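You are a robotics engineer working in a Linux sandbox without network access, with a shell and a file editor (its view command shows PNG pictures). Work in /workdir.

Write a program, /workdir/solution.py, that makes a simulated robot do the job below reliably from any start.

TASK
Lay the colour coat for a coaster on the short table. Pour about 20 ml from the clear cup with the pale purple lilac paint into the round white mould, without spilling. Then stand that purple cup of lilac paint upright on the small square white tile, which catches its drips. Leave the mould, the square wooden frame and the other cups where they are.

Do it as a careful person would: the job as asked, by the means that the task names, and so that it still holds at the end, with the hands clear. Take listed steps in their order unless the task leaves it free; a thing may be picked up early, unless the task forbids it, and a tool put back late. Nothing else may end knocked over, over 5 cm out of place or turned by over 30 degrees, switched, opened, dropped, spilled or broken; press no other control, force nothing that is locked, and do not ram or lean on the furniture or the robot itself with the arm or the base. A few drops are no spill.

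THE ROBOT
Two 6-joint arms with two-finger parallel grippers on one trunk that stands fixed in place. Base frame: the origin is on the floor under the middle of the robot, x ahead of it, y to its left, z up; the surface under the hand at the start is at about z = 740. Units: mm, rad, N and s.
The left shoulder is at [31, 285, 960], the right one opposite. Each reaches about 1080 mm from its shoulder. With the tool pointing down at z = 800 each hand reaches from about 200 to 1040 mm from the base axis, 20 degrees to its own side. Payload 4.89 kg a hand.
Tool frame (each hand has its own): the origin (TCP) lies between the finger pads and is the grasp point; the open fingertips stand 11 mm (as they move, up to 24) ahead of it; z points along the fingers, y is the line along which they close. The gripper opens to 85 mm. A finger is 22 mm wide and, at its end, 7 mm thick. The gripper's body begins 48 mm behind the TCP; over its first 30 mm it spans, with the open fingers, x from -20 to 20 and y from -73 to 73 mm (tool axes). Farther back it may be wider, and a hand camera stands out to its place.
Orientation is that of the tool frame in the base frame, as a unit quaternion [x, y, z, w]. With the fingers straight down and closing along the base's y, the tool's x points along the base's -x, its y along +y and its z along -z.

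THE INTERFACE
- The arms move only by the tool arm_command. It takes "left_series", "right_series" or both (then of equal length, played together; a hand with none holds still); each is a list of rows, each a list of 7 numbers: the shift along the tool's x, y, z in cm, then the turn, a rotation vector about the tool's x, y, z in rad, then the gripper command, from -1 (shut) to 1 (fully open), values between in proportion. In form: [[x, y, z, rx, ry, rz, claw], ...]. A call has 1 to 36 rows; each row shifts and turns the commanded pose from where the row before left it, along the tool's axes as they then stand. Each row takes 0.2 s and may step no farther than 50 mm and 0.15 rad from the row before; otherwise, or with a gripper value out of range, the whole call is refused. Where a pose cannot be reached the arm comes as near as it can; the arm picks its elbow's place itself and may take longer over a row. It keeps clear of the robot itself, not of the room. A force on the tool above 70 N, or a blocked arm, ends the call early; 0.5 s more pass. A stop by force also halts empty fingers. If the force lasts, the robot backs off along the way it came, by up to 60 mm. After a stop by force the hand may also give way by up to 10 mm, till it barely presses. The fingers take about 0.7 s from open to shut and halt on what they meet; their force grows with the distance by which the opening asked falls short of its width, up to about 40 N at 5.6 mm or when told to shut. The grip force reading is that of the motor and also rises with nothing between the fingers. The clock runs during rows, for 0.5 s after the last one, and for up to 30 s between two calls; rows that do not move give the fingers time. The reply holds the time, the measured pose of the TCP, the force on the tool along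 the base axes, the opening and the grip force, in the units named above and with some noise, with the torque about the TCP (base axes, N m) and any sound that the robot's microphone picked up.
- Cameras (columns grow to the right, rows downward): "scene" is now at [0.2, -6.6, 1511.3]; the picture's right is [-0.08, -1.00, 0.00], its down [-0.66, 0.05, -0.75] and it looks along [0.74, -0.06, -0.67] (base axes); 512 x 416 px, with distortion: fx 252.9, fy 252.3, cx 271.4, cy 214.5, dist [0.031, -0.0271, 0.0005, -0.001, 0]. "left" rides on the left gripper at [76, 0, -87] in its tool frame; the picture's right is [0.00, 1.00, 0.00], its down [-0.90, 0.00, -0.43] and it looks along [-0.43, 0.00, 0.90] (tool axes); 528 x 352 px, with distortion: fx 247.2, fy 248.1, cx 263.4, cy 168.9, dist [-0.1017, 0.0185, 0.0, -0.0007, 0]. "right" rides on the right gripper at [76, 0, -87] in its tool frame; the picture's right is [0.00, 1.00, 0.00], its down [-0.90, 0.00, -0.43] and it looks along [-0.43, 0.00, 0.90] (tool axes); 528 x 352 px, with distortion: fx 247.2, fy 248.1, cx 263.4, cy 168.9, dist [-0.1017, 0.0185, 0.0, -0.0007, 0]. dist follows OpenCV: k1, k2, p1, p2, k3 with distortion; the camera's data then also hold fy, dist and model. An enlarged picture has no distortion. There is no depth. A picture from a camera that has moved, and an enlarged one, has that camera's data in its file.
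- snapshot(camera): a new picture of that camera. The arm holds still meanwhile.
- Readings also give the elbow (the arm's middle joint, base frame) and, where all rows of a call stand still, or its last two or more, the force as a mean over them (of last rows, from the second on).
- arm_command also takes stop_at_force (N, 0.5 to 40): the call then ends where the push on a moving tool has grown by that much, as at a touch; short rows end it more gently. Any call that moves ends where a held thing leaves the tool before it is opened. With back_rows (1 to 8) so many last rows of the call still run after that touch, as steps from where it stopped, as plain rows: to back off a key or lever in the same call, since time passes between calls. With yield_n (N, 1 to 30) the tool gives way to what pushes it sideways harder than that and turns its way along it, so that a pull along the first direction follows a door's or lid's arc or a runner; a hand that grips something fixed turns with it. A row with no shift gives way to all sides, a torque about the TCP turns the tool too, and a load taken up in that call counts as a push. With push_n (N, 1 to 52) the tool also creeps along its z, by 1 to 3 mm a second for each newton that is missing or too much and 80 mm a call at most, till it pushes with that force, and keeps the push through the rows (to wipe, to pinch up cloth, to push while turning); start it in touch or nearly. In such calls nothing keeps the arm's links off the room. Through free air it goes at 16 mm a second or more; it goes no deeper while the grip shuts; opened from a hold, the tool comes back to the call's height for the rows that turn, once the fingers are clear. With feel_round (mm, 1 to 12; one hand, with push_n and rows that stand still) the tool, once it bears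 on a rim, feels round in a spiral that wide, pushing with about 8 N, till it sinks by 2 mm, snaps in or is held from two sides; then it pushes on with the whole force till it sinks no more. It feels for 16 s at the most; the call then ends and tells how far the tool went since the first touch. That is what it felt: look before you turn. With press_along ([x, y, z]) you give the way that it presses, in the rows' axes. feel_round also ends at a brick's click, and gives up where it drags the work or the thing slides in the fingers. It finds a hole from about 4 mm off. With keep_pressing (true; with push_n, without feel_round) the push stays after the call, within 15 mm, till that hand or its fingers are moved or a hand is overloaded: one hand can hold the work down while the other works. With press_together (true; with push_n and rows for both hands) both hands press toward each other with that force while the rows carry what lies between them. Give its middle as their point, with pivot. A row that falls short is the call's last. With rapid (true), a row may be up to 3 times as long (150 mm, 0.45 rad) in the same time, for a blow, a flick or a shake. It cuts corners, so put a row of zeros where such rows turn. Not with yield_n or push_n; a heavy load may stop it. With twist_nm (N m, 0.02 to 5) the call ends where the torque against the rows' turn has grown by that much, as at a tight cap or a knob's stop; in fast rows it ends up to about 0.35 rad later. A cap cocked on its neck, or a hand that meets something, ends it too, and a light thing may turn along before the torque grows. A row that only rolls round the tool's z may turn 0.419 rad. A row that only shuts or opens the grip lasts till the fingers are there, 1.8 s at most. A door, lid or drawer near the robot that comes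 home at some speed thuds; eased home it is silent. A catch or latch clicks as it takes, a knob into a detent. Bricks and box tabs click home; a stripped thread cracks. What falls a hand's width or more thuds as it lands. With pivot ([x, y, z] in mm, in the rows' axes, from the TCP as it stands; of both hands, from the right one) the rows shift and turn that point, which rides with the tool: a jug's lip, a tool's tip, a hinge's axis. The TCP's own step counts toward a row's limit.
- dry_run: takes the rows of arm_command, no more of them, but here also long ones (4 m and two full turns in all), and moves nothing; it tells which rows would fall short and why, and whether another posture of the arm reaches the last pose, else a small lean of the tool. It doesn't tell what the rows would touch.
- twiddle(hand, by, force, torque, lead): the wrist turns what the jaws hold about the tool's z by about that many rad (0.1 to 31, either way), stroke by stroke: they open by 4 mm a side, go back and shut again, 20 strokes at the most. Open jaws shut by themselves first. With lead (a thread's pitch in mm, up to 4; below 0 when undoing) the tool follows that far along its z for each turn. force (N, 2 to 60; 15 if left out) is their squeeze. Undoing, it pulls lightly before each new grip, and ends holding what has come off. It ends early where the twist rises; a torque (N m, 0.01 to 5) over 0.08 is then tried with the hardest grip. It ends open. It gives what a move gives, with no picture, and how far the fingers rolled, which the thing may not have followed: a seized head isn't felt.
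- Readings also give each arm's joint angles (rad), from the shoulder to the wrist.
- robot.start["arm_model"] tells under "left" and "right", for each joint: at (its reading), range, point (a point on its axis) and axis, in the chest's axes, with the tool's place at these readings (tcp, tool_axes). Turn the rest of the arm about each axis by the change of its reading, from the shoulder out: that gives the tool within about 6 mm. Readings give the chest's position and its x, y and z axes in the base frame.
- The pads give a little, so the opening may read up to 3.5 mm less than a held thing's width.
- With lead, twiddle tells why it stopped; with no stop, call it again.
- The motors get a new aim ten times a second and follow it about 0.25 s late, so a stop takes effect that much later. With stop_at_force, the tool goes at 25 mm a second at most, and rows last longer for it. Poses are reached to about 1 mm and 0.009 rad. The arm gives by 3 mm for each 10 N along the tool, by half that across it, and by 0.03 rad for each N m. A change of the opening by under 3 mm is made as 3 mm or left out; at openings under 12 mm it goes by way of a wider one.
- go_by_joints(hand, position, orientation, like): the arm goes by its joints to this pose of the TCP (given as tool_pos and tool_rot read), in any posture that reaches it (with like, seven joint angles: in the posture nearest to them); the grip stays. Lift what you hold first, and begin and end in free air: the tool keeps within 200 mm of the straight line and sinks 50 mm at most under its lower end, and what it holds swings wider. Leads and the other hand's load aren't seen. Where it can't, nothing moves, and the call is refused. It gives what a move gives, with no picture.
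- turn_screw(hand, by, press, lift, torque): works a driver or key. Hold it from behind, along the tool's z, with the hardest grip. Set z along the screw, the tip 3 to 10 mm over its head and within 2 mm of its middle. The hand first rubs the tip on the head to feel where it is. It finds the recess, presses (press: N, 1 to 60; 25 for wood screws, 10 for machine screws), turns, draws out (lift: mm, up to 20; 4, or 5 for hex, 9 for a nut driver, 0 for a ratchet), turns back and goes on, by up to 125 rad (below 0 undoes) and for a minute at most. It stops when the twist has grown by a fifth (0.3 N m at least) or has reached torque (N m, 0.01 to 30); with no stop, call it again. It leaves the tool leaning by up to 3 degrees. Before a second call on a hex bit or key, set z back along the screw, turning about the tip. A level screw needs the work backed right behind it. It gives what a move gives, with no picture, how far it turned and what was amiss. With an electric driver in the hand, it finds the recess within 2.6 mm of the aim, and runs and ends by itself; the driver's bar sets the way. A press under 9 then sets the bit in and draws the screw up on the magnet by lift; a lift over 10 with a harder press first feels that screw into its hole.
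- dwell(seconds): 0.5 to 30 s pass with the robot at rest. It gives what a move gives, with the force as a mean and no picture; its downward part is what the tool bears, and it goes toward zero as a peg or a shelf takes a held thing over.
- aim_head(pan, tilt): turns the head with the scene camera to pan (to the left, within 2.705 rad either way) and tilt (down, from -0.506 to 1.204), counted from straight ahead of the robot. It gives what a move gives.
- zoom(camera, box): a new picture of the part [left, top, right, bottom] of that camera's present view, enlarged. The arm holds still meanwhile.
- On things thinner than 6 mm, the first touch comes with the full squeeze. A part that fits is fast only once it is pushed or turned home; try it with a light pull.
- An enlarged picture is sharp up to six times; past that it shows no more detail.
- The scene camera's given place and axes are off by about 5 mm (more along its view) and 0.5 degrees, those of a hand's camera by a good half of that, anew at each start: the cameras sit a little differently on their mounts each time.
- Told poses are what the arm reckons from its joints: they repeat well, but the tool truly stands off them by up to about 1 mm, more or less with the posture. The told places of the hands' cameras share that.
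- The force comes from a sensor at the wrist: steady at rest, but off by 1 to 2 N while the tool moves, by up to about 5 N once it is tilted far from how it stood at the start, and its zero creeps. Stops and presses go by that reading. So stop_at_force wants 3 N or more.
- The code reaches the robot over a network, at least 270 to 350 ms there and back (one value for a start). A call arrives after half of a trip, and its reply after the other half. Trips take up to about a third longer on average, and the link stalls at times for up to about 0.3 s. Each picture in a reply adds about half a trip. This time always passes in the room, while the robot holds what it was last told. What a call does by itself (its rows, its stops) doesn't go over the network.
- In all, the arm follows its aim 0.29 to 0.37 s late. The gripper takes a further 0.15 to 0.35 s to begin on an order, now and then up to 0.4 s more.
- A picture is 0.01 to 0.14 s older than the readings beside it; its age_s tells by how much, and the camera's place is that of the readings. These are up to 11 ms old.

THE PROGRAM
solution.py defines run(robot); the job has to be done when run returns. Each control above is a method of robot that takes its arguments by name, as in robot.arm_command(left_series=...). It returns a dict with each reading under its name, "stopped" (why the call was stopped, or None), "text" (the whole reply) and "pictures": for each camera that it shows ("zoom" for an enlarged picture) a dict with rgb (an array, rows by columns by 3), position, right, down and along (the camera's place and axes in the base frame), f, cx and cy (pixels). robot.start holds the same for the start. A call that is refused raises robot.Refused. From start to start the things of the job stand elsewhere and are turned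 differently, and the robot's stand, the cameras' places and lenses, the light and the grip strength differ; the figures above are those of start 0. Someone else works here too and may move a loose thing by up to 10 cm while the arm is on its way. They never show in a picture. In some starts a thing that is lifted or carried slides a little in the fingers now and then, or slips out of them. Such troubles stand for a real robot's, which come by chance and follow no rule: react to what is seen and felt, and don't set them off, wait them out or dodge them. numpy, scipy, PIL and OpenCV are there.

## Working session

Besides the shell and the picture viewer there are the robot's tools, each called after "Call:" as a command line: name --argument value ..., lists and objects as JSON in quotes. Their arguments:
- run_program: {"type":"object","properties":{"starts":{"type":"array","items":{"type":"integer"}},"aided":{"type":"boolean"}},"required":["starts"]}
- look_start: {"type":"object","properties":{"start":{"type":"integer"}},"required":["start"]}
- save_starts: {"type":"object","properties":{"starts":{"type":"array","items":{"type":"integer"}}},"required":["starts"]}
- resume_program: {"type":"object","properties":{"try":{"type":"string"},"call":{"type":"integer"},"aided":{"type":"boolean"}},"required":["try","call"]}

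Start 0 reads:
time: 0.0
left_tool_pos: [529.8, 182.5, 1079.9]
left_tool_rot: [0.0, 1.0, 0.0, 0.0]
left_ft_force: [0.0, 0.0, 0.0]
left_torque: [0.0, 0.0, 0.0]
left_opening: 85.1
left_finger_force: 0.1
left_joint angles: [0.211, 0.052, 0.0, 1.679, 1.731, 1.571, 0.209]
left_elbow: [80.1, 409.1, 1383.9]
right_tool_pos: [593.1, -269.6, 1025.7]
right_tool_rot: [-0.001, 1.0, 0.0, 0.0]
right_ft_force: [0.0, 0.0, 0.0]
right_torque: [0.0, 0.0, 0.0]
right_opening: 85.1
right_finger_force: 0.1
right_joint angles: [0.03, 0.147, 0.0, 1.716, 1.862, 1.571, 0.03]
right_elbow: [121.9, -411.2, 1379.9]
chest position: [0.0, -0.1, 960.0]
chest axes: [[1.0, -0.0002, 0.0], [0.0002, 1.0, 0.0], [0.0, 0.0, 1.0]]
head pan, tilt: [-0.077, 0.73]
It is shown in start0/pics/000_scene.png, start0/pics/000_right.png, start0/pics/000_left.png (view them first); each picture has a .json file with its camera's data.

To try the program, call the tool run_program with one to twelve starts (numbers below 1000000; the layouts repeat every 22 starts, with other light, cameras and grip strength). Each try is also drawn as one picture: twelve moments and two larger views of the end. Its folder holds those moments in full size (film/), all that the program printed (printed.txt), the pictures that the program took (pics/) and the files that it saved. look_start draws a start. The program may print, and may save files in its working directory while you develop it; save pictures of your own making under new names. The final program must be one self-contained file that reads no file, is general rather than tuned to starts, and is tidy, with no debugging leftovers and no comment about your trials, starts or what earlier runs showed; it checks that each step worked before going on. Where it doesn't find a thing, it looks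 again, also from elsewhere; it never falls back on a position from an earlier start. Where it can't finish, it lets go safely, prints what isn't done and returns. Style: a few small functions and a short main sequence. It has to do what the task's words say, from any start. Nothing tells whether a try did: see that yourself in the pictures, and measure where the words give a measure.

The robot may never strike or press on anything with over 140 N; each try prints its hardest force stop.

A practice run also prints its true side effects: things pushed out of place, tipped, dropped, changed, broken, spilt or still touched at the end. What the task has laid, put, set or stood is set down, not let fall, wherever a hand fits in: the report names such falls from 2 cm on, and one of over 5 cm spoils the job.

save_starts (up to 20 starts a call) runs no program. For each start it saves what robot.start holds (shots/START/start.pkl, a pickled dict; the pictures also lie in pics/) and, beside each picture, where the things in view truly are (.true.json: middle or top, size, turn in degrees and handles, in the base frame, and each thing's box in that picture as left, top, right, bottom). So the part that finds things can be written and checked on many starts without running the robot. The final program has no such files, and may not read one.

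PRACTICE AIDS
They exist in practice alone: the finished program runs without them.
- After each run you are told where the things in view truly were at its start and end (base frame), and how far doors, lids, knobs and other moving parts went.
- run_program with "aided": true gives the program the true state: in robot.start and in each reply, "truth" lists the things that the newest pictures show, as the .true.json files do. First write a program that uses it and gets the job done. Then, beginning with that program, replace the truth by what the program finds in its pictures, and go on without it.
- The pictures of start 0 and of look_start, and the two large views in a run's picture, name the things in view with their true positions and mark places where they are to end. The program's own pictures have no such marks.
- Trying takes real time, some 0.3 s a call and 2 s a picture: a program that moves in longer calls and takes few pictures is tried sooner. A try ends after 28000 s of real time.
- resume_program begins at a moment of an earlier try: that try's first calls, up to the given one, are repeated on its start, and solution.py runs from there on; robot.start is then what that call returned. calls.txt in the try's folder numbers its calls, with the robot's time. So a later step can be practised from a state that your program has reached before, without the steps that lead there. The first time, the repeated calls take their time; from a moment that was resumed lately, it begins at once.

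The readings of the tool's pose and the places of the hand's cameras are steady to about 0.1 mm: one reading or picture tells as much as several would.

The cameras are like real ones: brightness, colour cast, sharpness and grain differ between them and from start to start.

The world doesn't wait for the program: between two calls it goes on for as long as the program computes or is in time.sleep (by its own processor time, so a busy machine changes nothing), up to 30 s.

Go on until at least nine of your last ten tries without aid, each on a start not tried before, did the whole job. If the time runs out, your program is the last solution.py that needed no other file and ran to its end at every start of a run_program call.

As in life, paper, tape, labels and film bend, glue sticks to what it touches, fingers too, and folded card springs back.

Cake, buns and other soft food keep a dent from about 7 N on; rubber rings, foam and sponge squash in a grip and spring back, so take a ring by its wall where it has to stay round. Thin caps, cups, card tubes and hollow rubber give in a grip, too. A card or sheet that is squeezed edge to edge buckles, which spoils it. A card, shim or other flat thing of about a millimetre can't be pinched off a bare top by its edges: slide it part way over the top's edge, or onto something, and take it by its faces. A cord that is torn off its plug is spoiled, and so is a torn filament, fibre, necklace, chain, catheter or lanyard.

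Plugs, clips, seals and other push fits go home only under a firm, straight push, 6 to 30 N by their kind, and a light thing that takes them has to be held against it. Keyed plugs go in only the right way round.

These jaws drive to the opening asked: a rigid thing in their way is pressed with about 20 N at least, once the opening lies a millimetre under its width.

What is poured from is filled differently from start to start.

```bash
cd /workdir && ls -laR . | head -50 && cat start0/pics/*.json; nproc; python3 -V; pip list 2>/dev/null
```

```text
.:
total 16
drwxr-xr-x  4 agent agent 4096 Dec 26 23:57 .
drwxr-xr-x 22 root  root  4096 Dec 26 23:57 ..
drwxr-xr-x  2 agent agent 4096 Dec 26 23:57 pics
drwxr-xr-x  3 agent agent 4096 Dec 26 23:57 start0

./pics:
total 8
drwxr-xr-x 2 agent agent 4096 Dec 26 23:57 .
drwxr-xr-x 4 agent agent 4096 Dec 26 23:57 ..

./start0:
total 12
drwxr-xr-x 3 agent agent 4096 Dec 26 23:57 .
drwxr-xr-x 4 agent agent 4096 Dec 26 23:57 ..
drwxr-xr-x 2 agent agent 4096 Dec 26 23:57 pics

./start0/pics:
total 912
drwxr-xr-x 2 agent agent   4096 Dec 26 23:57 .
drwxr-xr-x 3 agent agent   4096 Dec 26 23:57 ..
-rw-r--r-- 1 agent agent    266 Jan  1  1970 000_left.json
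-rw-r--r-- 1 agent agent 289721 Jan  1  1970 000_left.png
-rw-r--r-- 1 agent agent    271 Jan  1  1970 000_right.json
-rw-r--r-- 1 agent agent 288849 Jan  1  1970 000_right.png
-rw-r--r-- 1 agent agent    270 Jan  1  1970 000_scene.json
-rw-r--r-- 1 agent agent 331088 Jan  1  1970 000_scene.png
{"position": [453.9, 182.8, 1166.3], "right": [0.0013, 1.0, 0.0007], "down": [0.9029, -0.0015, 0.4298], "along": [0.4298, 0.0, -0.9029], "f": 247.2, "cx": 263.4, "cy": 168.9, "fy": 248.1, "dist": [-0.1017, 0.0185, 0.0, -0.0007, 0], "model": "radial", "age_s": 0.032}{"position": [516.3, -269.7, 1113.1], "right": [-0.0001, 1.0, 0.0013], "down": [0.9027, -0.0005, 0.4302], "along": [0.4302, 0.0012, -0.9027], "f": 247.2, "cx": 263.4, "cy": 168.9, "fy": 248.1, "dist": [-0.1017, 0.0185, 0.0, -0.0007, 0], "model": "radial", "age_s": 0.019}{"position": [0.2, -6.6, 1511.3], "right": [-0.0769, -0.997, 0.0], "down": [-0.6644, 0.0513, -0.7456], "along": [0.7434, -0.0574, -0.6663], "f": 252.9, "cx": 271.4, "cy": 214.5, "fy": 252.3, "dist": [0.031, -0.0271, 0.0005, -0.001, 0], "model": "radial", "age_s": 0.018}2
Python 3.13.15
```

View /workdir/start0/pics/000_scene.png

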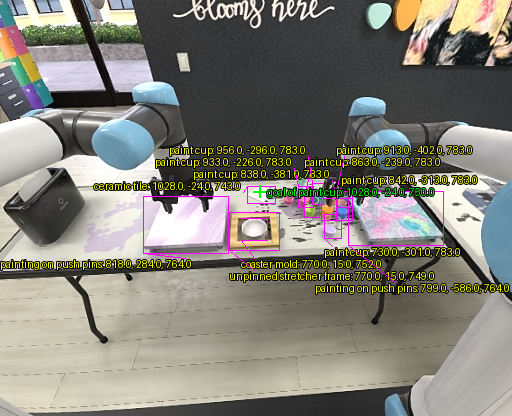

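View /workdir/start0/pics/000_right.png

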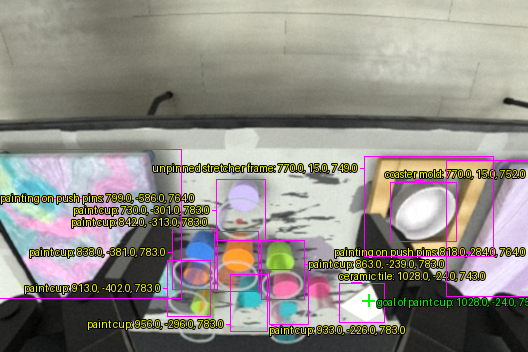

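View /workdir/start0/pics/000_left.png

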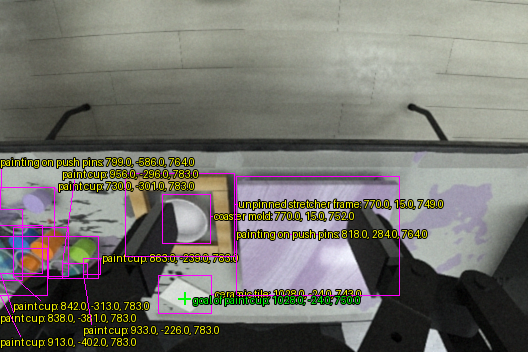

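Call:
save_starts --starts '[0,1,2,3,4,5,6,7,8,9,10,11,12,13,14,15,16,17,18,19]'

```text
shots/0: start.pkl, pics/000_scene.true.json, pics/000_right.true.json, pics/000_left.true.json
shots/1: start.pkl, pics/000_scene.true.json, pics/000_right.true.json, pics/000_left.true.json
shots/2: start.pkl, pics/000_scene.true.json, pics/000_right.true.json, pics/000_left.true.json
shots/3: start.pkl, pics/000_scene.true.json, pics/000_right.true.json, pics/000_left.true.json
shots/4: start.pkl, pics/000_scene.true.json, pics/000_right.true.json, pics/000_left.true.json
shots/5: start.pkl, pics/000_scene.true.json, pics/000_right.true.json, pics/000_left.true.json
shots/6: start.pkl, pics/000_scene.true.json, pics/000_right.true.json, pics/000_left.true.json
shots/7: start.pkl, pics/000_scene.true.json, pics/000_right.true.json, pics/000_left.true.json
shots/8: start.pkl, pics/000_scene.true.json, pics/000_right.true.json, pics/000_left.true.json
shots/9: start.pkl, pics/000_scene.true.json, pics/000_right.true.json, pics/000_left.true.json
shots/10: start.pkl, pics/000_scene.true.json, pics/000_right.true.json, pics/000_left.true.json
shots/11: start.pkl, pics/000_scene.true.json, pics/000_right.true.json, pics/000_left.true.json
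shots/12: start.pkl, pics/000_scene.true.json, pics/000_right.true.json, pics/000_left.true.json
shots/13: start.pkl, pics/000_scene.true.json, pics/000_right.true.json, pics/000_left.true.json
shots/14: start.pkl, pics/000_scene.true.json, pics/000_right.true.json, pics/000_left.true.json
shots/15: start.pkl, pics/000_scene.true.json, pics/000_right.true.json, pics/000_left.true.json
shots/16: start.pkl, pics/000_scene.true.json, pics/000_right.true.json, pics/000_left.true.json
shots/17: start.pkl, pics/000_scene.true.json, pics/000_right.true.json, pics/000_left.true.json
shots/18: start.pkl, pics/000_scene.true.json, pics/000_right.true.json, pics/000_left.true.json
shots/19: start.pkl, pics/000_scene.true.json, pics/000_right.true.json, pics/000_left.true.json
```

```bash
cd /workdir && ls -R shots | head -40; cat shots/0/pics/*scene.true.json
```

```text
shots:
0
1
10
11
12
13
14
15
16
17
18
19
2
3
4
5
6
7
8
9

shots/0:
pics
start.pkl

shots/0/pics:
000_left.json
000_left.png
000_left.true.json
000_right.json
000_right.png
000_right.true.json
000_scene.json
000_scene.png
000_scene.true.json

shots/1:
pics
start.pkl
{"time_s": 0.0, "things": [{"name": "paint cup", "centre": [730.0, -301.0, 783.0], "size": [66.0, 63.0, 85.0], "yaw": -71.0, "tilt": 0, "foot_top_z": [740.0, 825.0], "box": [324, 214, 341, 238]}, {"name": "coaster mold", "centre": [770.0, 15.0, 752.0], "size": [110.0, 107.0, 24.0], "yaw": -90.0, "tilt": 0, "foot_top_z": [740.0, 764.0], "box": [241, 218, 267, 240]}, {"name": "ceramic tile", "centre": [1028.0, -24.0, 743.0], "size": [100.0, 100.0, 7.0], "yaw": -131.0, "tilt": 0, "foot_top_z": [740.0, 747.0], "box": [247, 186, 275, 203]}, {"name": "paint cup", "centre": [842.0, -313.0, 783.0], "size": [66.0, 63.0, 85.0], "yaw": -25.0, "tilt": 0, "foot_top_z":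 [740.0, 825.0], "box": [321, 198, 337, 220]}, {"name": "paint cup", "centre": [838.0, -381.0, 783.0], "size": [66.0, 63.0, 85.0], "yaw": 9.0, "tilt": 0, "foot_top_z": [740.0, 825.0], "box": [336, 198, 352, 220]}, {"name": "paint cup", "centre": [863.0, -239.0, 783.0], "size": [66.0, 63.0, 85.0], "yaw": -141.0, "tilt": 0, "foot_top_z": [740.0, 825.0], "box": [304, 195, 319, 217]}, {"name": "paint cup", "centre": [933.0, -226.0, 783.0], "size": [66.0, 63.0, 85.0], "yaw": -38.0, "tilt": 0, "foot_top_z": [740.0, 825.0], "box": [298, 186, 313, 207]}, {"name": "paint cup", "centre": [913.0, -402.0, 783.0], "size": [66.0, 63.0, 85.0], "yaw": 83.0, "tilt": 0, "foot_top_z": [740.0, 825.0], "box": [336, 191, 352, 207]}, {"name": "painting on push pins", "centre": [818.0, 284.0, 764.0], "size": [295.0, 295.0, 48.0], "yaw": -90.0, "tilt": 0, "foot_top_z": [740.0, 788.0], "box": [143, 196, 228, 253]}, {"name": "unpinned stretcher frame", "centre": [770.0, 15.0, 749.0], "size": [200.0, 200.0, 18.0], "yaw": -90.0, "tilt": 0, "foot_top_z": [740.0, 758.0], "box": [229, 212, 279, 250]}, {"name": "paint cup", "centre": [956.0, -296.0, 783.0], "size": [66.0, 63.0, 85.0], "yaw": -105.0, "tilt": 0, "foot_top_z": [740.0, 825.0], "box": [312, 183, 323, 204]}, {"name": "painting on push pins", "centre": [799.0, -586.0, 764.0], "size": [295.0, 295.0, 48.0], "yaw": -90.0, "tilt": 0, "foot_top_z": [740.0, 788.0], "box": [348, 191, 443, 245]}]}
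```

Call:
save_starts --starts '[20,21,22,23,24,25,26,27,28,29,30,31,32,33,34,35,36,37,38,39]'

```text
shots/20: start.pkl, pics/000_scene.true.json, pics/000_right.true.json, pics/000_left.true.json
shots/21: start.pkl, pics/000_scene.true.json, pics/000_right.true.json, pics/000_left.true.json
shots/22: start.pkl, pics/000_scene.true.json, pics/000_right.true.json, pics/000_left.true.json
shots/23: start.pkl, pics/000_scene.true.json, pics/000_right.true.json, pics/000_left.true.json
shots/24: start.pkl, pics/000_scene.true.json, pics/000_right.true.json, pics/000_left.true.json
shots/25: start.pkl, pics/000_scene.true.json, pics/000_right.true.json, pics/000_left.true.json
shots/26: start.pkl, pics/000_scene.true.json, pics/000_right.true.json, pics/000_left.true.json
shots/27: start.pkl, pics/000_scene.true.json, pics/000_right.true.json, pics/000_left.true.json
shots/28: start.pkl, pics/000_scene.true.json, pics/000_right.true.json, pics/000_left.true.json
shots/29: start.pkl, pics/000_scene.true.json, pics/000_right.true.json, pics/000_left.true.json
shots/30: start.pkl, pics/000_scene.true.json, pics/000_right.true.json, pics/000_left.true.json
shots/31: start.pkl, pics/000_scene.true.json, pics/000_right.true.json, pics/000_left.true.json
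shots/32: start.pkl, pics/000_scene.true.json, pics/000_right.true.json, pics/000_left.true.json
shots/33: start.pkl, pics/000_scene.true.json, pics/000_right.true.json, pics/000_left.true.json
shots/34: start.pkl, pics/000_scene.true.json, pics/000_right.true.json, pics/000_left.true.json
shots/35: start.pkl, pics/000_scene.true.json, pics/000_right.true.json, pics/000_left.true.json
shots/36: start.pkl, pics/000_scene.true.json, pics/000_right.true.json, pics/000_left.true.json
shots/37: start.pkl, pics/000_scene.true.json, pics/000_right.true.json, pics/000_left.true.json
shots/38: start.pkl, pics/000_scene.true.json, pics/000_right.true.json, pics/000_left.true.json
shots/39: start.pkl, pics/000_scene.true.json, pics/000_right.true.json, pics/000_left.true.json
```

```bash
cd /workdir && cat > dump.py <<'E'
import json,pickle,sys,numpy as np
for s in range(0,24):
    d=pickle.load(open(f'shots/{s}/start.pkl','rb'))
    if s==0:
        for k,v in d.items():
            if k!='pictures': print(k,v)
        print({k:list(v.keys()) for k,v in d['pictures'].items()})
    T={}
    for c in ['scene','left','right']:
        for t in json.load(open(f'shots/{s}/pics/000_{c}.true.json'))['things']:
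            T[(t['name'],tuple(t['centre']))]=t
    print('==',s,d['left_tool_pos'],d['right_tool_pos'],d['pictures']['scene']['position'])
    for k,t in T.items(): print('   ',t['name'],t['centre'],t['size'],t['yaw'],t['foot_top_z'])
E
python3 dump.py | cut -c1-2500
```

```text
stopped None
text time: 0.0
left_tool_pos: [529.8, 182.5, 1079.9]
left_tool_rot: [0.0, 1.0, 0.0, 0.0]
left_ft_force: [0.0, 0.0, 0.0]
left_torque: [0.0, 0.0, 0.0]
left_opening: 85.1
left_finger_force: 0.1
left_joint angles: [0.211, 0.052, 0.0, 1.679, 1.731, 1.571, 0.209]
left_elbow: [80.1, 409.1, 1383.9]
right_tool_pos: [593.1, -269.6, 1025.7]
right_tool_rot: [-0.001, 1.0, 0.0, 0.0]
right_ft_force: [0.0, 0.0, 0.0]
right_torque: [0.0, 0.0, 0.0]
right_opening: 85.1
right_finger_force: 0.1
right_joint angles: [0.03, 0.147, 0.0, 1.716, 1.862, 1.571, 0.03]
right_elbow: [121.9, -411.2, 1379.9]
chest position: [0.0, -0.1, 960.0]
chest axes: [[1.0, -0.0002, 0.0], [0.0002, 1.0, 0.0], [0.0, 0.0, 1.0]]
head pan, tilt: [-0.077, 0.73]
time 0.0
left_tool_pos [529.8, 182.5, 1079.9]
left_tool_rot [0.0, 1.0, 0.0, 0.0]
left_ft_force [0.0, 0.0, 0.0]
left_torque [0.0, 0.0, 0.0]
left_opening 85.1
left_finger_force 0.1
left_joint angles [0.211, 0.052, 0.0, 1.679, 1.731, 1.571, 0.209]
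left_elbow [80.1, 409.1, 1383.9]
right_tool_pos [593.1, -269.6, 1025.7]
right_tool_rot [-0.001, 1.0, 0.0, 0.0]
right_ft_force [0.0, 0.0, 0.0]
right_torque [0.0, 0.0, 0.0]
right_opening 85.1
right_finger_force 0.1
right_joint angles [0.03, 0.147, 0.0, 1.716, 1.862, 1.571, 0.03]
right_elbow [121.9, -411.2, 1379.9]
chest position [0.0, -0.1, 960.0]
chest axes [[1.0, -0.0002, 0.0], [0.0002, 1.0, 0.0], [0.0, 0.0, 1.0]]
head pan, tilt [-0.077, 0.73]
arm_model {'left': {'at': [0.21031, 0.05166, 0.0, 1.67901, 1.73067, 1.57062, 0.20996], 'range': [[-2.96706, 2.96706], [-1.65806, 1.95477], [0.0, 0.0], [0.03491, 2.86234], [-1.15192, 4.76475], [-2.96706, 2.96706], [-3.05433, 3.05433]], 'point': [[60.0, 420.0, 0.0], [31.2, 285.0, 0.0], [31.2, 285.0, 0.0], [80.0, 408.6, 424.4], [458.5, 327.8, 362.0], [432.0, 203.6, 362.0], [529.8, 182.7, 262.0]], 'axis': [[0.0, 0.0, -1.0], [0.2088, 0.978, 0.0], [0.0, 0.0, 0.0], [0.2088, 0.978, 0.0], [-0.2088, -0.978, 0.0], [0.978, -0.2088, 0.0], [0.0001, 0.0002, 1.0]], 'slides': [False, False, False, False, False, False, False], 'tcp': [529.7, 182.6, 120.0], 'tool_axes': [[-1.0, 0.0004, 0.0001], [0.0004, 1.0, -0.0002], [-0.0001, -0.0002, -1.0]]}, 'right': {'at': [0.03037, 0.14643, 0.0, 1.71566, 1.86262, 1.57045, 0.02932], 'range': [[-2.96706, 2.96706], [-1.65806, 1.95477], [0.0, 0.0], [0.03491, 2.86234], [-1.15192, 4.76475], [-2.96706, 2.96706], [-3.05433, 3.05433]], 'point': [[60.0, -420.0, 0.0], [55.8, -282.1, 0.0], [55.8, -282.1, 0.0], [121.8, -411.1, 420.4], [497.1, -399.7, 307.8], [493.3, -272.8, 307.8], [593.3, -269.7, 207.9]], 'axis': [[0.0, 0.0, 1.0], [-0.0304, 0.9995, 0.0], [0.0, 0.0, 0.0], [-0.0304, 0.9995, 0.0], [0.0304, -0.9995, 0.0], [-0.9995, -0.0304, -0.0004], [0.0004, 0.0003, -1.0]], 'slides': [False, False, False, False, False, False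, False], 'tcp': [593.3, -269.7, 65.8], 'tool_axes': [[-1.0, -0.0011, -0.0004], [-0.0011, 1.0, 0.0003], [0.0004, 0.0003, -1.0]]}}
{'scene': ['position', 'right', 'down', 'along', 'f', 'cx', 'cy', 'fy', 'dist', 'model', 'age_s', 'rgb'], 'right': ['position', 'right', 'down', 'along', 'f', 'cx', 'cy', 'fy', 'dist', 'model', 'age_s', 'rgb'], 'left': ['position', 'right', 'down', 'along', 'f', 'cx', 'cy', 'fy', 'dist', 'model', 'age_s', 'rgb']}
== 0 [529.8, 182.5, 1079.9] [593.1, -269.6, 1025.7] [ 2.0000e-01 -6.6000e+00  1.5113e+03]
    paint cup [730.0, -301.0, 783.0] [66.0, 63.0, 85.0] -71.0 [740.0, 825.0]
    coaster mold [770.0, 15.0, 752.0] [110.0, 107.0, 24.0] -90.0 [740.0, 764.0]
    ceramic tile [1028.0, -24.0, 743.0] [100.0, 100.0, 7.0] -131.0 [740.0, 747.0]
    paint cup [842.0, -313.0, 783.0] [66.0, 63.0, 85.0] -25.0 [740.0, 825.0]
    paint cup [838.0, -381.0, 783.0] [66.0, 63.0, 85.0] 9.0 [740.0, 825.0]
    paint cup [863.0, -239.0, 783.0] [66.0, 63.0, 85.0] -141.0 [740.0, 825.0]
    paint cup [933.0, -226.0, 783.0] [66.0, 63.0, 85.0] -38.0 [740.0, 825.0]
    paint cup [913.0, -402.0, 783.0] [66.0, 63.0, 85.0] 83.0 [740.0, 825.0]
    painting on push pins [818.0, 284.0, 764.0] [295.0, 295.0, 48.0] -90.0 [740.0, 788.0]
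    unpinned stretcher frame [770.0, 15.0, 749.0] [200.0, 200.0, 18.0] -90.0 [740.0, 758.0]
    paint cup [956.0, -296.0, 783.0] [66.0, 63.0, 85.0] -105.0 [740.0, 825.0]
    painting on push pins [799.0, -586.0, 764.0] [295.0, 295.0, 48.0] -90.0 [740.0, 788.0]
== 1 [498.3, 256.8, 1069.7] [536.5, -161.3, 1103.5] [7.0000e-01 5.7000e+00 1.5124e+03]
    paint cup [780.0, -85.0, 783.0] [66.0, 63.0, 85.0] 2.0 [740.0, 825.0]
    coaster mold [770.0, 65.0, 752.0] [110.0, 107.0, 24.0] -90.0 [740.0, 764.0]
    ceramic tile [1016.0, 60.0, 743.0] [100.0, 100.0, 7.0] -115.0 [740.0, 747.0]
    painting on push pins [818.0, 334.0, 764.0] [295.0, 295.0, 48.0] -90.0 [740.0, 788.0]
== 2 [550.3, 338.5, 1022.4] [659.5, -191.8, 1021.2] [  -7.2  -21.7 1503.1]
    paint cup [795.0, -84.0, 783.0] [66.0, 63.0, 85.0] -35.0 [740.0, 825.0]
    coaster mold [820.0, 115.0, 752.0] [110.0, 107.0, 24.0] -90.0 [740.0, 764.0]
    ceramic tile [1024.0, 128.0, 743.0] [100.0, 100.0, 7.0] 161.0 [740.0, 747.0]
    paint cup [892.0, -213.0, 783.0] [66.0, 63.0, 85.0] -25.0 [740.0, 825.0]
    paint cup [888.0, -281.0, 783.0] [66.0, 63.0, 85.0] 9.0 [740.0, 825.0]
    paint cup [914.0, -139.0, 783.0] [66.0, 63.0, 85.0] -141.0 [740.0, 825.0]
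    painting on push pins [868.0, 383.0, 764.0] [295.0, 295.0, 48.0] -90.0 [740.0, 788.0]
    paint cup [963.0, -302.0, 783.0] [66.0, 63.0, 85.0] 83.0 [740.0, 825.0]
    paint cup [983.0, -126.0, 783.0] [66.0, 63.0, 85.0] -38.0 [740.0, 825.0]
    paint cup [1006.0, -196.0, 783.0] [66.0, 63.0, 85.0] -105.0 [740.0, 825.0]
    painting on push pins [849.0, -486.0, 764.0] [295.0, 295.0, 48.0] -90.0 [740.0, 788.0]
    unpinned stretcher frame [820.0, 115.0, 749.0] [200.0, 200.0, 18.0] -90.0 [740.0, 758.0]
    paint cup [1008.0, -55.0, 783.0] [66.0, 63.0, 85.0] -163.0 [740.0, 825.0]
== 3 [681.6, 287.3, 1047.5] [527.6, -189.5, 1053.5] [-2.0000e-01  1.4600e+01  1.5125e+03]
    paint cup [693.0, -125.0, 783.0] [66.0, 63.0, 85.0] 129.0 [740.0, 825.0]
    coaster mold [770.0, 65.0, 752.0] [110.0, 107.0, 24.0] -90.0 [740.0, 764.0]
    ceramic tile [1038.0, 19.0, 743.0] [100.0, 100.0, 7.0] -147.0 [740.0, 747.0]
    painting on push pins [818.0, 334.0, 764.0] [295.0, 295.0, 48.0] -90.0 [740.0, 788.0]
    unpinned stretcher frame [770.0, 65.0, 749.0] [200.0, 200.0, 18.0] -90.0 [740.0, 758.0]
    paint cup [842.0, -263.0, 783.0] [66.0, 63.0, 85.0] -25.0 [740.0, 825.0]
    paint cup [863.0, -189.0, 783.0] [66.0, 63.0, 85.0] -141.0 [740.0, 825.0]
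    paint cup [838.0, -331.0, 783.0] [66.0, 63.0, 85.0] 9.0 [740.0, 825.0]
== 4 [622.3, 348.7, 1097.9] [688.4, -279.5, 1014.3] [  -6.4  -17.5 1502.5]
    paint cup [709.0, -182.0, 783.0] [66.0, 63.0, 85.0] -161.0 [740.0, 825.0]
    coaster mold [770.0, 115.0, 752.0] [110.0, 107.0, 24.0] -90.0 [740.0, 764.0]
    ceramic tile [1010.0, 100.0, 743.0] [100.0, 100.0, 7.0] -111.0 [740.0, 747.0]
    paint cup [838.0, -281.0, 783.0] [66.0, 63.0, 85.0] 9.0 [740.0, 825.0]
    paint cup [842.0, -213.0, 783.0] [66.0, 63.0, 85.0] -25.0 [740.0, 825.0]
    paint cup [864.0, -139.0, 783.0] [66.0, 63.0, 85.0] -141.0 [740.0, 825.0]
    paint cup [913.0, -302.0, 783.0] [66.0, 63.0, 85.0] 83.0 [740.0, 825.0]
    painting on push pins [799.0, -486.0, 764.0] [295.0, 295.0, 48.0] -90.0 [740.0, 788.0]
    paint cup [956.0, -196.0, 783.0] [66.0, 63.0, 85.0] -105.0 [740.0, 825.0]
    paint cup [933.0, -126.0, 783.0] [66.0, 63.0, 85.0] -38.0 [740.0, 825.0]
    painting on push pins [818.0, 384.0, 764.0] [295.0, 295.0, 48.0] -90.0 [740.0, 788.0]
    paint cup [1000.0, -298.0, 783.0] [66.0, 63.0, 85.0] 135.0 [740.0, 825.0]
    paint cup [958.0, -55.0, 783.0] [66.0, 63.0, 85.0] -163.0 [740.0, 825.0]
    paint cup [1002.0, -122.0, 783.0] [66.0, 63.0, 85.0] 14.0 [740.0, 825.0]
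    unpinned stretcher frame [770.0, 115.0, 749.0] [200.0, 200.0, 18.0] -90.0 [740.0, 758.0]
== 5 [666.7, 287.9, 1062.4] [531.9, -271.0, 1012.9] [  -6.6   21.  1503.8]
    paint cup [668.0, -153.0, 783.0] [66.0, 63.0, 85.0] -86.0 [740.0, 825.0]
    coaster mold [770.0, 65.0, 752.0] [110.0, 107.0, 24.0] -90.0 [740.0, 764.0]
    ceramic tile [974.0, 82.0, 743.0] [100.0, 100.0, 7.0] -36.0 [740.0, 747.0]
    painting on push pins [818.0, 334.0, 764.0] [295.0, 295.0, 48.0] -90.0 [740.0, 788.0]
    paint cup [842.0, -263.0, 783.0] [66.0, 63.0, 85.0] -25.0 [740.0, 825.0]
    paint cup [838.0, -331.0, 783.0] [66.0, 63.0, 85.0] 9.0 [740.0, 825.0]
    unpinned stretcher frame [770.0, 65.0, 749.0] [200.0, 200.0, 18.0] -90.0 [740.0, 758.0]
    paint cup [863.0, -189.0, 783.0] [66.0, 63.0, 85.0] -141.0 [740.0, 825.0]
    painting on push pins [799.0, -536.0, 764.0] [295.0, 295.0, 48.0] -90.0 [740.0, 788.0]
== 6 [711.4, 377.1, 1031.1] [616.8, -199.4, 1033.8] [ 3.0000e-01 -1.3000e+01  1.5132e+03]
    paint cup [704.0, -197.0, 783.0] [66.0, 63.0, 85.0] 101.0 [740.0, 825.0]
    coaster mold [770.0, 65.0, 752.0] [110.0, 107.0, 24.0] -90.0 [740.0, 764.0]
    ceramic tile [990.0, 103.0, 743.0] [100.0, 100.0, 7.0] 71.0 [740.0, 747.0]
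    painting on push pins [818.0, 334.0, 764.0] [295.0, 295.0, 48.0] -90.0 [740.0, 788.0]
    paint cup [842.0, -263.0, 783.0] [66.0, 63.0, 85.0] -25.0 [740.0, 825.0]
    paint cup [863.0, -189.0, 783.0] [66.0, 63.0, 85.0] -141.0 [740.0, 825.0]
    paint cup [838.0, -331.0, 783.0] [66.0, 63.0, 85.0] 9.0 [740.0, 825.0]
    paint cup [933.0, -176.0, 783.0] [66.0, 63.0, 85.0] -38.0 [740.0, 825.0]
    unpinned stretcher frame [770.0, 65.0, 749.0] [200.0, 200.0, 18.0] -90.0 [740.0, 758.0]
    paint cup [913.0, -352.0, 783.0] [66.0, 63.0, 85.0] 83.0 [740.0, 825.0]
    paint cup [956.0, -246.0, 783.0] [66.0, 63.0, 85.0] -105.0 [740.0, 825.0]
    paint cup [958.0, -105.0, 783.0] [66.0, 63.0, 85.0] -163.0 [740.0, 825.0]
== 7 [512.2, 228.0, 1080.5] [557.9, -316.0, 996.6] [  -8.8  -11.6 1497.8]
    paint cup [699.0, -163.0, 783.0] [66.0, 63.0, 85.0] 14.0 [740.0, 825.0]
    coaster mold [770.0, 65.0, 752.0] [110.0, 107.0, 24.0] -90.0 [740.0, 764.0]
    ceramic tile [1025.0, 56.0, 743.0] [100.0, 100.0, 7.0] -95.0 [740.0, 747.0]
    paint cup [838.0, -331.0, 783.0] [66.0, 63.0, 85.0] 9.0 [740.0, 825.0]
    paint cup [842.0, -263.0, 783.0] [66.0, 63.0, 85.0] -25.0 [740.0, 825.0]
    painting on push pins [799.0, -536.0, 764.0] [295.0, 295.0, 48.0] -90.0 [740.0, 788.0]
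    paint cup [863.0, -189.0, 783.0] [66.0, 63.0, 85.0] -141.0 [740.0, 825.0]
    paint cup [913.0, -352.0, 783.0] [66.0, 63.0, 85.0] 83.0 [740.0, 825.0]
    painting on push pins [818.0, 334.0, 764.0] [295.0, 295.0, 48.0] -90.0 [740.0, 788.0]
== 8 [597.3, 239.1, 1017.7] [652.6, -316.4, 1042.8] [ 1.2000e+00 -3.3200e+01  1.5292e+03]
    paint cup [708.0, -134.0, 783.0] [66.0, 63.0, 85.0] 128.0 [740.0, 825.0]
    coaster mold [770.0, 65.0, 752.0] [110.0, 107.0, 24.0] -90.0 [740.0, 764.0]
    ceramic tile [1051.0, 110.0, 743.0] [100.0, 100.0, 7.0] -30.0 [740.0, 747.0]
    paint cup [838.0, -331.0, 783.0] [66.0, 63.0, 85.0] 9.0 [740.0, 825.0]
    paint cup [842.0, -263.0, 783.0] [66.0, 63.0, 85.0] -25.0 [740.0, 825.0]
    painting on push pins [818.0, 334.0, 764.0] [295.0, 295.0, 48.0] -90.0 [740.0, 788.0]
    paint cup [863.0, -189.0, 783.0] [66.0, 63.0, 85.0] -141.0 [740.0, 825.0]
    unpinned stretcher frame [770.0, 65.0, 749.0] [200.0, 200.0, 18.0] -90.0 [740.0, 758.0]
    paint cup [913.0, -352.0, 783.0] [66.0, 63.0, 85.0] 83.0 [740.0, 825.0]
    painting on push pins [799.0, -536.0, 764.0] [295.0, 295.0, 48.0] -90.0 [740.0, 788.0]
    paint cup [956.0, -246.0, 783.0] [66.0, 63.0, 85.0] -105.0 [740.0, 825.0]
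    paint cup [933.0, -176.0, 783.0] [66.0, 63.0, 85.0] -38.0 [740.0, 825.0]
    paint cup [1000.0, -348.0, 783.0] [66.0, 63.0, 85.0] 135.0 [740.0, 825.0]
== 9 [670.0, 292.1, 1061.9] [660.6, -389.7, 1037.4] [  -2.5  -29.6 1515.8]
    paint cup [766.0, -151.0, 783.0] [66.0, 63.0, 85.0] -106.0 [740.0, 825.0]
    coaster mold [770.0, 15.0, 752.0] [110.0, 107.0, 24.0] -90.0 [740.0, 764.0]
    ceramic tile [1040.0, -49.0, 743.0] [100.0, 100.0, 7.0] -92.0 [740.0, 747.0]
    paint cup [838.0, -381.0, 783.0] [66.0, 63.0, 85.0] 9.0 [740.0, 825.0]
    painting on push pins [818.0, 284.0, 764.0] [295.0, 295.0, 48.0] -90.0 [740.0, 788.0]
    paint cup [842.0, -313.0, 783.0] [66.0, 63.0, 85.0] -25.0 [740.0, 825.0]
    painting on push pins [799.0, -586.0, 764.0] [295.0, 295.0, 48.0] -90.0 [740.0, 788.0]
    paint cup [913.0, -402.0, 783.0] [66.0, 63.0, 85.0] 83.0 [740.0, 825.0]
    paint cup [863.0, -239.0, 783.0] [66.0, 63.0, 85.0] -141.0 [740.0, 825.0]
    paint cup [956.0, -296.0, 783.0] [66.0, 63.0, 85.0] -105.0 [740.0, 825.0]
    paint cup [933.0, -226.0, 783.0] [66.0, 63.0, 85.0] -38.0 [740.0, 825.0]
    paint cup [1000.0, -398.0, 783.0] [66.0, 63.0, 85.0] 135.0 [740.0, 825.0]
    unpinned stretcher frame [770.0, 15.0, 749.0] [200.0, 200.0, 18.0] -90.0 [740.0, 758.0]
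== 10 [689.8, 410.3, 1071.9] [507.5, -237.3, 1082.6] [   6.4   16.4 1531.1]
    paint cup [788.0, -89.0, 783.0] [66.0, 63.0, 85.0] 164.0 [740.0, 825.0]
    coaster mold [820.0, 115.0, 752.0] [110.0, 107.0, 24.0] -90.0 [740.0, 764.0]
    ceramic tile [1047.0, 99.0, 743.0] [100.0, 100.0, 7.0] 101.0 [740.0, 747.0]
    painting on push pins [868.0, 383.0, 764.0] [295.0, 295.0, 48.0] -90.0 [740.0, 788.0]
== 11 [712.0, 369.0, 1019.9] [600.4, -246.7, 1075.9] [  -1.6    4.8 1507.8]
    paint cup [655.0, -115.0, 783.0] [66.0, 63.0, 85.0] -162.0 [740.0, 825.0]
    coaster mold [770.0, 65.0, 752.0] [110.0, 107.0, 24.0] -90.0 [740.0, 764.0]
    ceramic tile [1065.0, 94.0, 743.0] [100.0, 100.0, 7.0] -175.0 [740.0, 747.0]
    painting on push pins [818.0, 334.0, 764.0] [295.0, 295.0, 48.0] -90.0 [740.0, 788.0]
    paint cup [842.0, -263.0, 783.0] [66.0, 63.0, 85.0] -25.0 [740.0, 825.0]
    paint cup [838.0, -331.0, 783.0] [66.0, 63.0, 85.0] 9.0 [740.0, 825.0]
    paint cup [863.0, -189.0, 783.0] [66.0, 63.0, 85.0] -141.0 [740.0, 825.0]
    unpinned stretcher frame [770.0, 65.0, 749.0] [200.0, 200.0, 18.0] -90.0 [740.0, 758.0]
    paint cup [913.0, -352.0, 783.0] [66.0, 63.0, 85.0] 83.0 [740.0, 825.0]
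    paint cup [933.0, -176.0, 783.0] [66.0, 63.0, 85.0] -38.0 [740.0, 825.0]
== 12 [539.3, 155.0, 1082.6] [515.0, -221.6, 1079.3] [   8.3   -3.9 1533.7]
    paint cup [871.0, -145.0, 783.0] [66.0, 63.0, 85.0] 1.0 [740.0, 825.0]
    coaster mold [820.0, 15.0, 752.0] [110.0, 107.0, 24.0] -90.0 [740.0, 764.0]
    ceramic tile [995.0, -40.0, 743.0] [100.0, 100.0, 7.0] 169.0 [740.0, 747.0]
== 13 [510.8, 230.3, 1094.0] [549.0, -311.9, 1007.0] [  -3.8  -18.2 1507.2]
    paint cup [726.0, -257.0, 783.0] [66.0, 63.0, 85.0] -167.0 [740.0, 825.0]
    coaster mold [770.0, 65.0, 752.0] [110.0, 107.0, 24.0] -90.0 [740.0, 764.0]
    ceramic tile [1031.0, 56.0, 743.0] [100.0, 100.0, 7.0] 120.0 [740.0, 747.0]
    paint cup [838.0, -331.0, 783.0] [66.0, 63.0, 85.0] 9.0 [740.0, 825.0]
    paint cup [842.0, -263.0, 783.0] [66.0, 63.0, 85.0] -25.0 [740.0, 825.0]
    painting on push pins [799.0, -536.0, 764.0] [295.0, 295.0, 48.0] -90.0 [740.0, 788.0]
    paint cup [863.0, -189.0, 783.0] [66.0, 63.0, 85.0] -141.0 [740.0, 825.0]
    paint cup [913.0, -352.0, 783.0] [66.0, 63.0, 85.0] 83.0 [740.0, 825.0]
== 14 [686.3, 225.0, 1017.8] [584.6, -278.1, 1038.8] [ -13.8   17.9 1493. ]
    paint cup [640.0, -192.0, 783.0] [66.0, 63.0, 85.0] 173.0 [740.0, 825.0]
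    coaster mold [770.0, 65.0, 752.0] [110.0, 107.0, 24.0] -90.0 [740.0, 764.0]
    ceramic tile [998.0, 97.0, 743.0] [100.0, 100.0, 7.0] -50.0 [740.0, 747.0]
    painting on push pins [818.0, 334.0, 764.0] [295.0, 295.0, 48.0] -90.0 [740.0, 788.0]
    unpinned stretcher frame [770.0, 65.0, 749.0] [200.0, 200.0, 18.0] -90.0 [740.0, 758.0]
    paint cup [842.0, -263.0, 783.0] [66.0, 63.0, 85.0] -25.0 [740.0, 825.0]
    paint cup [838.0, -331.0, 783.0] [66.0, 63.0, 85.0] 9.0 [740.0, 825.0]
    paint cup [863.0, -189.0, 783.0] [66.0, 63.0, 85.0] -141.0 [740.0, 825.0]
    paint cup [913.0, -352.0, 783.0] [66.0, 63.0, 85.0] 83.0 [740.0, 825.0]
    painting on push pins [799.0, -536.0, 764.0] [295.0, 295.0, 48.0] -90.0 [740.0, 788.0]
    paint cup [933.0, -176.0, 783.0] [66.0, 63.0, 85.0] -38.0 [740.0, 825.0]
== 15 [618.8, 296.7, 1001.7] [594.3, -212.8, 1094.0] [   2.2    9.2 1516. ]
    paint cup [729.0, -127.0, 783.0] [66.0, 63.0, 85.0] 156.0 [740.0, 825.0]
    coaster mold [770.0, 65.0, 752.0] [110.0, 107.0, 24.0] -90.0 [740.0, 764.0]
    ceramic tile [1009.0, 38.0, 743.0] [100.0, 100.0, 7.0] 179.0 [740.0, 747.0]
    painting on push pins [818.0, 334.0, 764.0] [295.0, 295.0, 48.0] -90.0 [740.0, 788.0]
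    unpinned stretcher frame [770.0, 65.0, 749.0] [200.0, 200.0, 18.0] -90.0 [740.0, 758.0]
    paint cup [842.0, -263.0, 783.0] [66.0, 63.0, 85.0] -25.0 [740.0, 825.0]
    paint cup [863.0, -189.0, 783.0] [66.0, 63.0, 85.0] -141.0 [740.0, 825.0]
    paint cup [838.0, -331.0, 783.0] [66.0, 63.0, 85.0] 9.0 [740.0, 825.0]
== 16 [537.1, 163.9, 1027.6] [636.5, -397.1, 1009.1] [ -12.1  -21.4 1496.3]
    paint cup [660.0, -178.0, 783.0] [66.0, 63.0, 85.0] -130.0 [740.0, 825.0]
    coaster mold [770.0, 15.0, 752.0] [110.0, 107.0, 24.0] -90.0 [740.0, 764.0]
    ceramic tile [995.0, 2.0, 743.0] [100.0, 100.0, 7.0] 64.0 [740.0, 747.0]
    paint cup [838.0, -381.0, 783.0] [66.0, 63.0, 85.0] 9.0 [740.0, 825.0]
    paint cup [842.0, -313.0, 783.0] [66.0, 63.0, 85.0] -25.0 [740.0, 825.0]
    painting on push pins [799.0, -586.0, 764.0] [295.0, 295.0, 48.0] -90.0 [740.0, 788.0]
    paint cup [913.0, -402.0, 783.0] [66.0, 63.0, 85.0] 83.0 [740.0, 825.0]
    paint cup [863.0, -239.0, 783.0] [66.0, 63.0, 85.0] -141.0 [740.0, 825.0]
    unpinned stretcher frame [770.0, 15.0, 749.0] [200.0, 200.0, 18.0] -90.0 [740.0, 758.0]
    painting on push pins [818.0, 284.0, 764.0] [295.0, 295.0, 48.0] -90.0 [740.0, 788.0]
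    paint cup [956.0, -296.0, 783.0] [66.0, 63.0, 85.0] -105.0 [740.0, 825.0]
    paint cup [933.0, -226.0, 783.0] [66.0, 63.0, 85.0] -38.0 [740.0, 825.0]
    paint cup [1000.0, -398.0, 783.0] [66.0, 63.0, 85.0] 135.0 [740.0, 825.0]
== 17 [586.9, 166.4, 997.3] [513.3, -224.7, 1083.4] [   5.1    1.7 1522.1]
    paint cup [721.0, -273.0, 783.0] [66.0, 63.0, 85.0] 134.0 [740.0, 825.0]
    coaster mold [770.0, 15.0, 752.0] [110.0, 107.0, 24.0] -90.0 [740.0, 764.0]
    ceramic tile [985.0, 48.0, 743.0] [100.0, 100.0, 7.0] 0.0 [740.0, 747.0]
    painting on push pins [818.0, 284.0, 764.0] [295.0, 295.0, 48.0] -90.0 [740.0, 788.0]
    unpinned stretcher frame [770.0, 15.0, 749.0] [200.0, 200.0, 18.0] -90.0 [740.0, 758.0]
== 18 [675.5, 318.9, 1073.9] [692.4, -322.7, 1021.8] [  -3.4  -16.5 1507.4]
    paint cup [789.0, -247.0, 783.0] [66.0, 63.0, 85.0] 45.0 [740.0, 825.0]
    coaster mold [820.0, 65.0, 752.0] [110.0, 107.0, 24.0] -90.0 [740.0, 764.0]
    ceramic tile [1024.0, 76.0, 743.0] [100.0, 100.0, 7.0] 84.0 [740.0, 747.0]
    paint cup [888.0, -331.0, 783.0] [66.0, 63.0, 85.0] 9.0 [740.0, 825.0]
    paint cup [892.0, -263.0, 783.0] [66.0, 63.0, 85.0] -25.0 [740.0, 825.0]
    painting on push pins [868.0, 333.0, 764.0] [295.0, 295.0, 48.0] -90.0 [740.0, 788.0]
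    paint cup [913.0, -189.0, 783.0] [66.0, 63.0, 85.0] -141.0 [740.0, 825.0]
    painting on push pins [849.0, -536.0, 764.0] [295.0, 295.0, 48.0] -90.0 [740.0, 788.0]
    paint cup [963.0, -352.0, 783.0] [66.0, 63.0, 85.0] 83.0 [740.0, 825.0]
    paint cup [1006.0, -246.0, 783.0] [66.0, 63.0, 85.0] -105.0 [740.0, 825.0]
    paint cup [983.0, -176.0, 783.0] [66.0, 63.0, 85.0] -38.0 [740.0, 825.0]
    paint cup [1050.0, -348.0, 783.0] [66.0, 63.0, 85.0] 135.0 [740.0, 825.0]
    unpinned stretcher frame [820.0, 65.0, 749.0] [200.0, 200.0, 18.0] -90.0 [740.0, 758.0]
== 19 [628.5, 244.3, 1042.1] [504.6, -244.1, 1084.2] [9.0000e-01 9.2000e+00 1.5133e+03]
    paint cup [735.0, -206.0, 783.0] [66.0, 63.0, 85.0] 64.0 [740.0, 825.0]
    coaster mold [770.0, 15.0, 752.0] [110.0, 107.0, 24.0] -90.0 [740.0, 764.0]
    ceramic tile [952.0, -42.0, 743.0] [100.0, 100.0, 7.0] -81.0 [740.0, 747.0]
    painting on push pins [818.0, 284.0, 764.0] [295.0, 295.0, 48.0] -90.0 [740.0, 788.0]
    unpinned stretcher frame [770.0, 15.0, 749.0] [200.0, 200.0, 18.0] -90.0 [740.0, 758.0]
== 20 [702.3, 301.1, 1008.8] [665.4, -269.4, 997.9] [  -1.9  -10.5 1508.2]
    paint cup [738.0, -173.0, 783.0] [66.0, 63.0, 85.0] 138.0 [740.0, 825.0]
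    coaster mold [770.0, 15.0, 752.0] [110.0, 107.0, 24.0] -90.0 [740.0, 764.0]
    ceramic tile [1038.0, -26.0, 743.0] [100.0, 100.0, 7.0] -106.0 [740.0, 747.0]
    painting on push pins [818.0, 284.0, 764.0] [295.0, 295.0, 48.0] -90.0 [740.0, 788.0]
    paint cup [842.0, -313.0, 783.0] [66.0, 63.0, 85.0] -25.0 [740.0, 825.0]
    paint cup [863.0, -239.0, 783.0] [66.0, 63.0, 85.0] -141.0 [740.0, 825.0]
    paint cup [838.0, -381.0, 783.0] [66.0, 63.0, 85.0] 9.0 [740.0, 825.0]
    paint cup [933.0, -226.0, 783.0] [66.0, 63.0, 85.0] -38.0 [740.0, 825.0]
    paint cup [913.0, -402.0, 783.0] [66.0, 63.0, 85.0] 83.0 [740.0, 825.0]
    paint cup [956.0, -296.0, 783.0] [66.0, 63.0, 85.0] -105.0 [740.0, 825.0]
    paint cup [958.0, -155.0, 783.0] [66.0, 63.0, 85.0] -163.0 [740.0, 825.0]
    unpinned stretcher frame [770.0, 15.0, 749.0] [200.0, 200.0, 18.0] -90.0 [740.0, 758.0]
    paint cup [1002.0, -222.0, 783.0] [66.0, 63.0, 85.0] 14.0 [740.0, 825.0]
    painting on push pins [799.0, -586.0, 764.0] [295.0, 295.0, 48.0] -90.0 [740.0, 788.0]
    paint cup [1000.0, -398.0, 783.0] [66.0, 63.0, 85.0] 135.0 [740.0, 825.0]
== 21 [683.7, 289.0, 1013.3] [533.5, -168.5, 1060.0] [  -4.3   23.7 1508.9]
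    paint cup [675.0, -38.0, 783.0] [66.0, 63.0, 85.0] 177.0 [740.0, 825.0]
    coaster mold [770.0, 115.0, 752.0] [110.0, 107.0, 24.0] -90.0 [740.0, 764.0]
    ceramic tile [1050.0, 136.0, 743.0] [100.0, 100.0, 7.0] 67.0 [740.0, 747.0]
    painting on push pins [818.0, 384.0, 764.0] [295.0, 295.0, 48.0] -90.0 [740.0, 788.0]
    unpinned stretcher frame [770.0, 115.0, 749.0] [200.0, 200.0, 18.0] -90.0 [740.0, 758.0]
    paint cup [842.0, -213.0, 783.0] [66.0, 63.0, 85.0] -25.0 [740.0, 825.0]
    paint cup [838.0, -281.0, 783.0] [66.0, 63.0, 85.0] 9.0 [740.0, 825.0]
    paint cup [864.0, -139.0, 783.0] [66.0, 63.0, 85.0] -141.0 [740.0, 825.0]
== 22 [549.1, 112.2, 1087.2] [561.3, -397.9, 1018.1] [   4.5   -5.2 1521. ]
    paint cup [730.0, -301.0, 783.0] [66.0, 63.0, 85.0] -71.0 [740.0, 825.0]
    coaster mold [770.0, 15.0, 752.0] [110.0, 107.0, 24.0] -90.0 [740.0, 764.0]
    ceramic tile [1028.0, -24.0, 743.0] [100.0, 100.0, 7.0] -130.0 [740.0, 747.0]
    paint cup [838.0, -381.0, 783.0] [66.0, 63.0, 85.0] 9.0 [740.0, 825.0]
    paint cup [842.0, -313.0, 783.0] [66.0, 63.0, 85.0] -25.0 [740.0, 825.0]
    painting on push pins [800.0, -586.0, 764.0] [295.0, 295.0, 48.0] -90.0 [740.0, 788.0]
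    unpinned stretcher frame [770.0, 15.0, 749.0] [200.0, 200.0, 18.0] -90.0 [740.0, 758.0]
    paint cup [864.0, -239.0, 783.0] [66.0, 63.0, 85.0] -141.0 [740.0, 825.0]
    paint cup [913.0, -402.0, 783.0] [66.0, 63.0, 85.0] 83.0 [740.0, 825.0]
    painting on push pins [818.0, 284.0, 764.0] [295.0, 295.0, 48.0] -90.0 [740.0, 788.0]
== 23 [627.8, 285.0, 1044.2] [606.8, -307.5, 998.5] [ -11.2   13.5 1495. ]
    paint cup [780.0, -85.0, 783.0] [66.0, 63.0, 85.0] 2.0 [740.0, 825.0]
    coaster mold [770.0, 65.0, 752.0] [110.0, 107.0, 24.0] -90.0 [740.0, 764.0]
    ceramic tile [1016.0, 60.0, 743.0] [100.0, 100.0, 7.0] -115.0 [740.0, 747.0]
    paint cup [838.0, -331.0, 783.0] [66.0, 63.0, 85.0] 9.0 [740.0, 825.0]
    paint cup [842.0, -263.0, 783.0] [66.0, 63.0, 85.0] -25.0 [740.0, 825.0]
    painting on push pins [818.0, 334.0, 764.0] [295.0, 295.0, 48.0] -90.0 [740.0, 788.0]
    paint cup [863.0, -189.0, 783.0] [66.0, 63.0, 85.0] -141.0 [740.0, 825.0]
    painting on push pins [799.0, -536.0, 764.0] [295.0, 295.0, 48.0] -90.0 [740.0, 788.0]
    paint cup [913.0, -352.0, 783.0] [66.0, 63.0, 85.0] 83.0 [740.0, 825.0]
    unpinned stretcher frame [770.0, 65.0, 749.0] [200.0, 200.0, 18.0] -90.0 [740.0, 758.0]
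    paint cup [933.0, -176.0, 783.0] [66.0, 63.0, 85.0] -38.0 [740.0, 825.0]
    paint cup [956.0, -246.0, 783.0] [66.0, 63.0, 85.0] -105.0 [740.0, 825.0]
```

```bash
cd /workdir && cat > mont.py <<'E'
import pickle,sys,numpy as np,cv2
ims=[]
for s in range(0,12):
    d=pickle.load(open(f'shots/{s}/start.pkl','rb'))
    im=d['pictures']['scene']['rgb'][130:290,120:440]
    ims.append(cv2.resize(im,None,fx=2,fy=2,interpolation=cv2.INTER_CUBIC))
M=np.vstack([np.hstack(ims[i*3:i*3+3]) for i in range(4)])
cv2.imwrite('m.png',M[:,:,::-1])
d=pickle.load(open(f'shots/0/start.pkl','rb'))
cv2.imwrite('r0.png',cv2.resize(d['pictures']['right']['rgb'],None,fx=3,fy=3,interpolation=cv2.INTER_CUBIC)[:,:,::-1])
E
python3 mont.py
```

```text
(no output)
```

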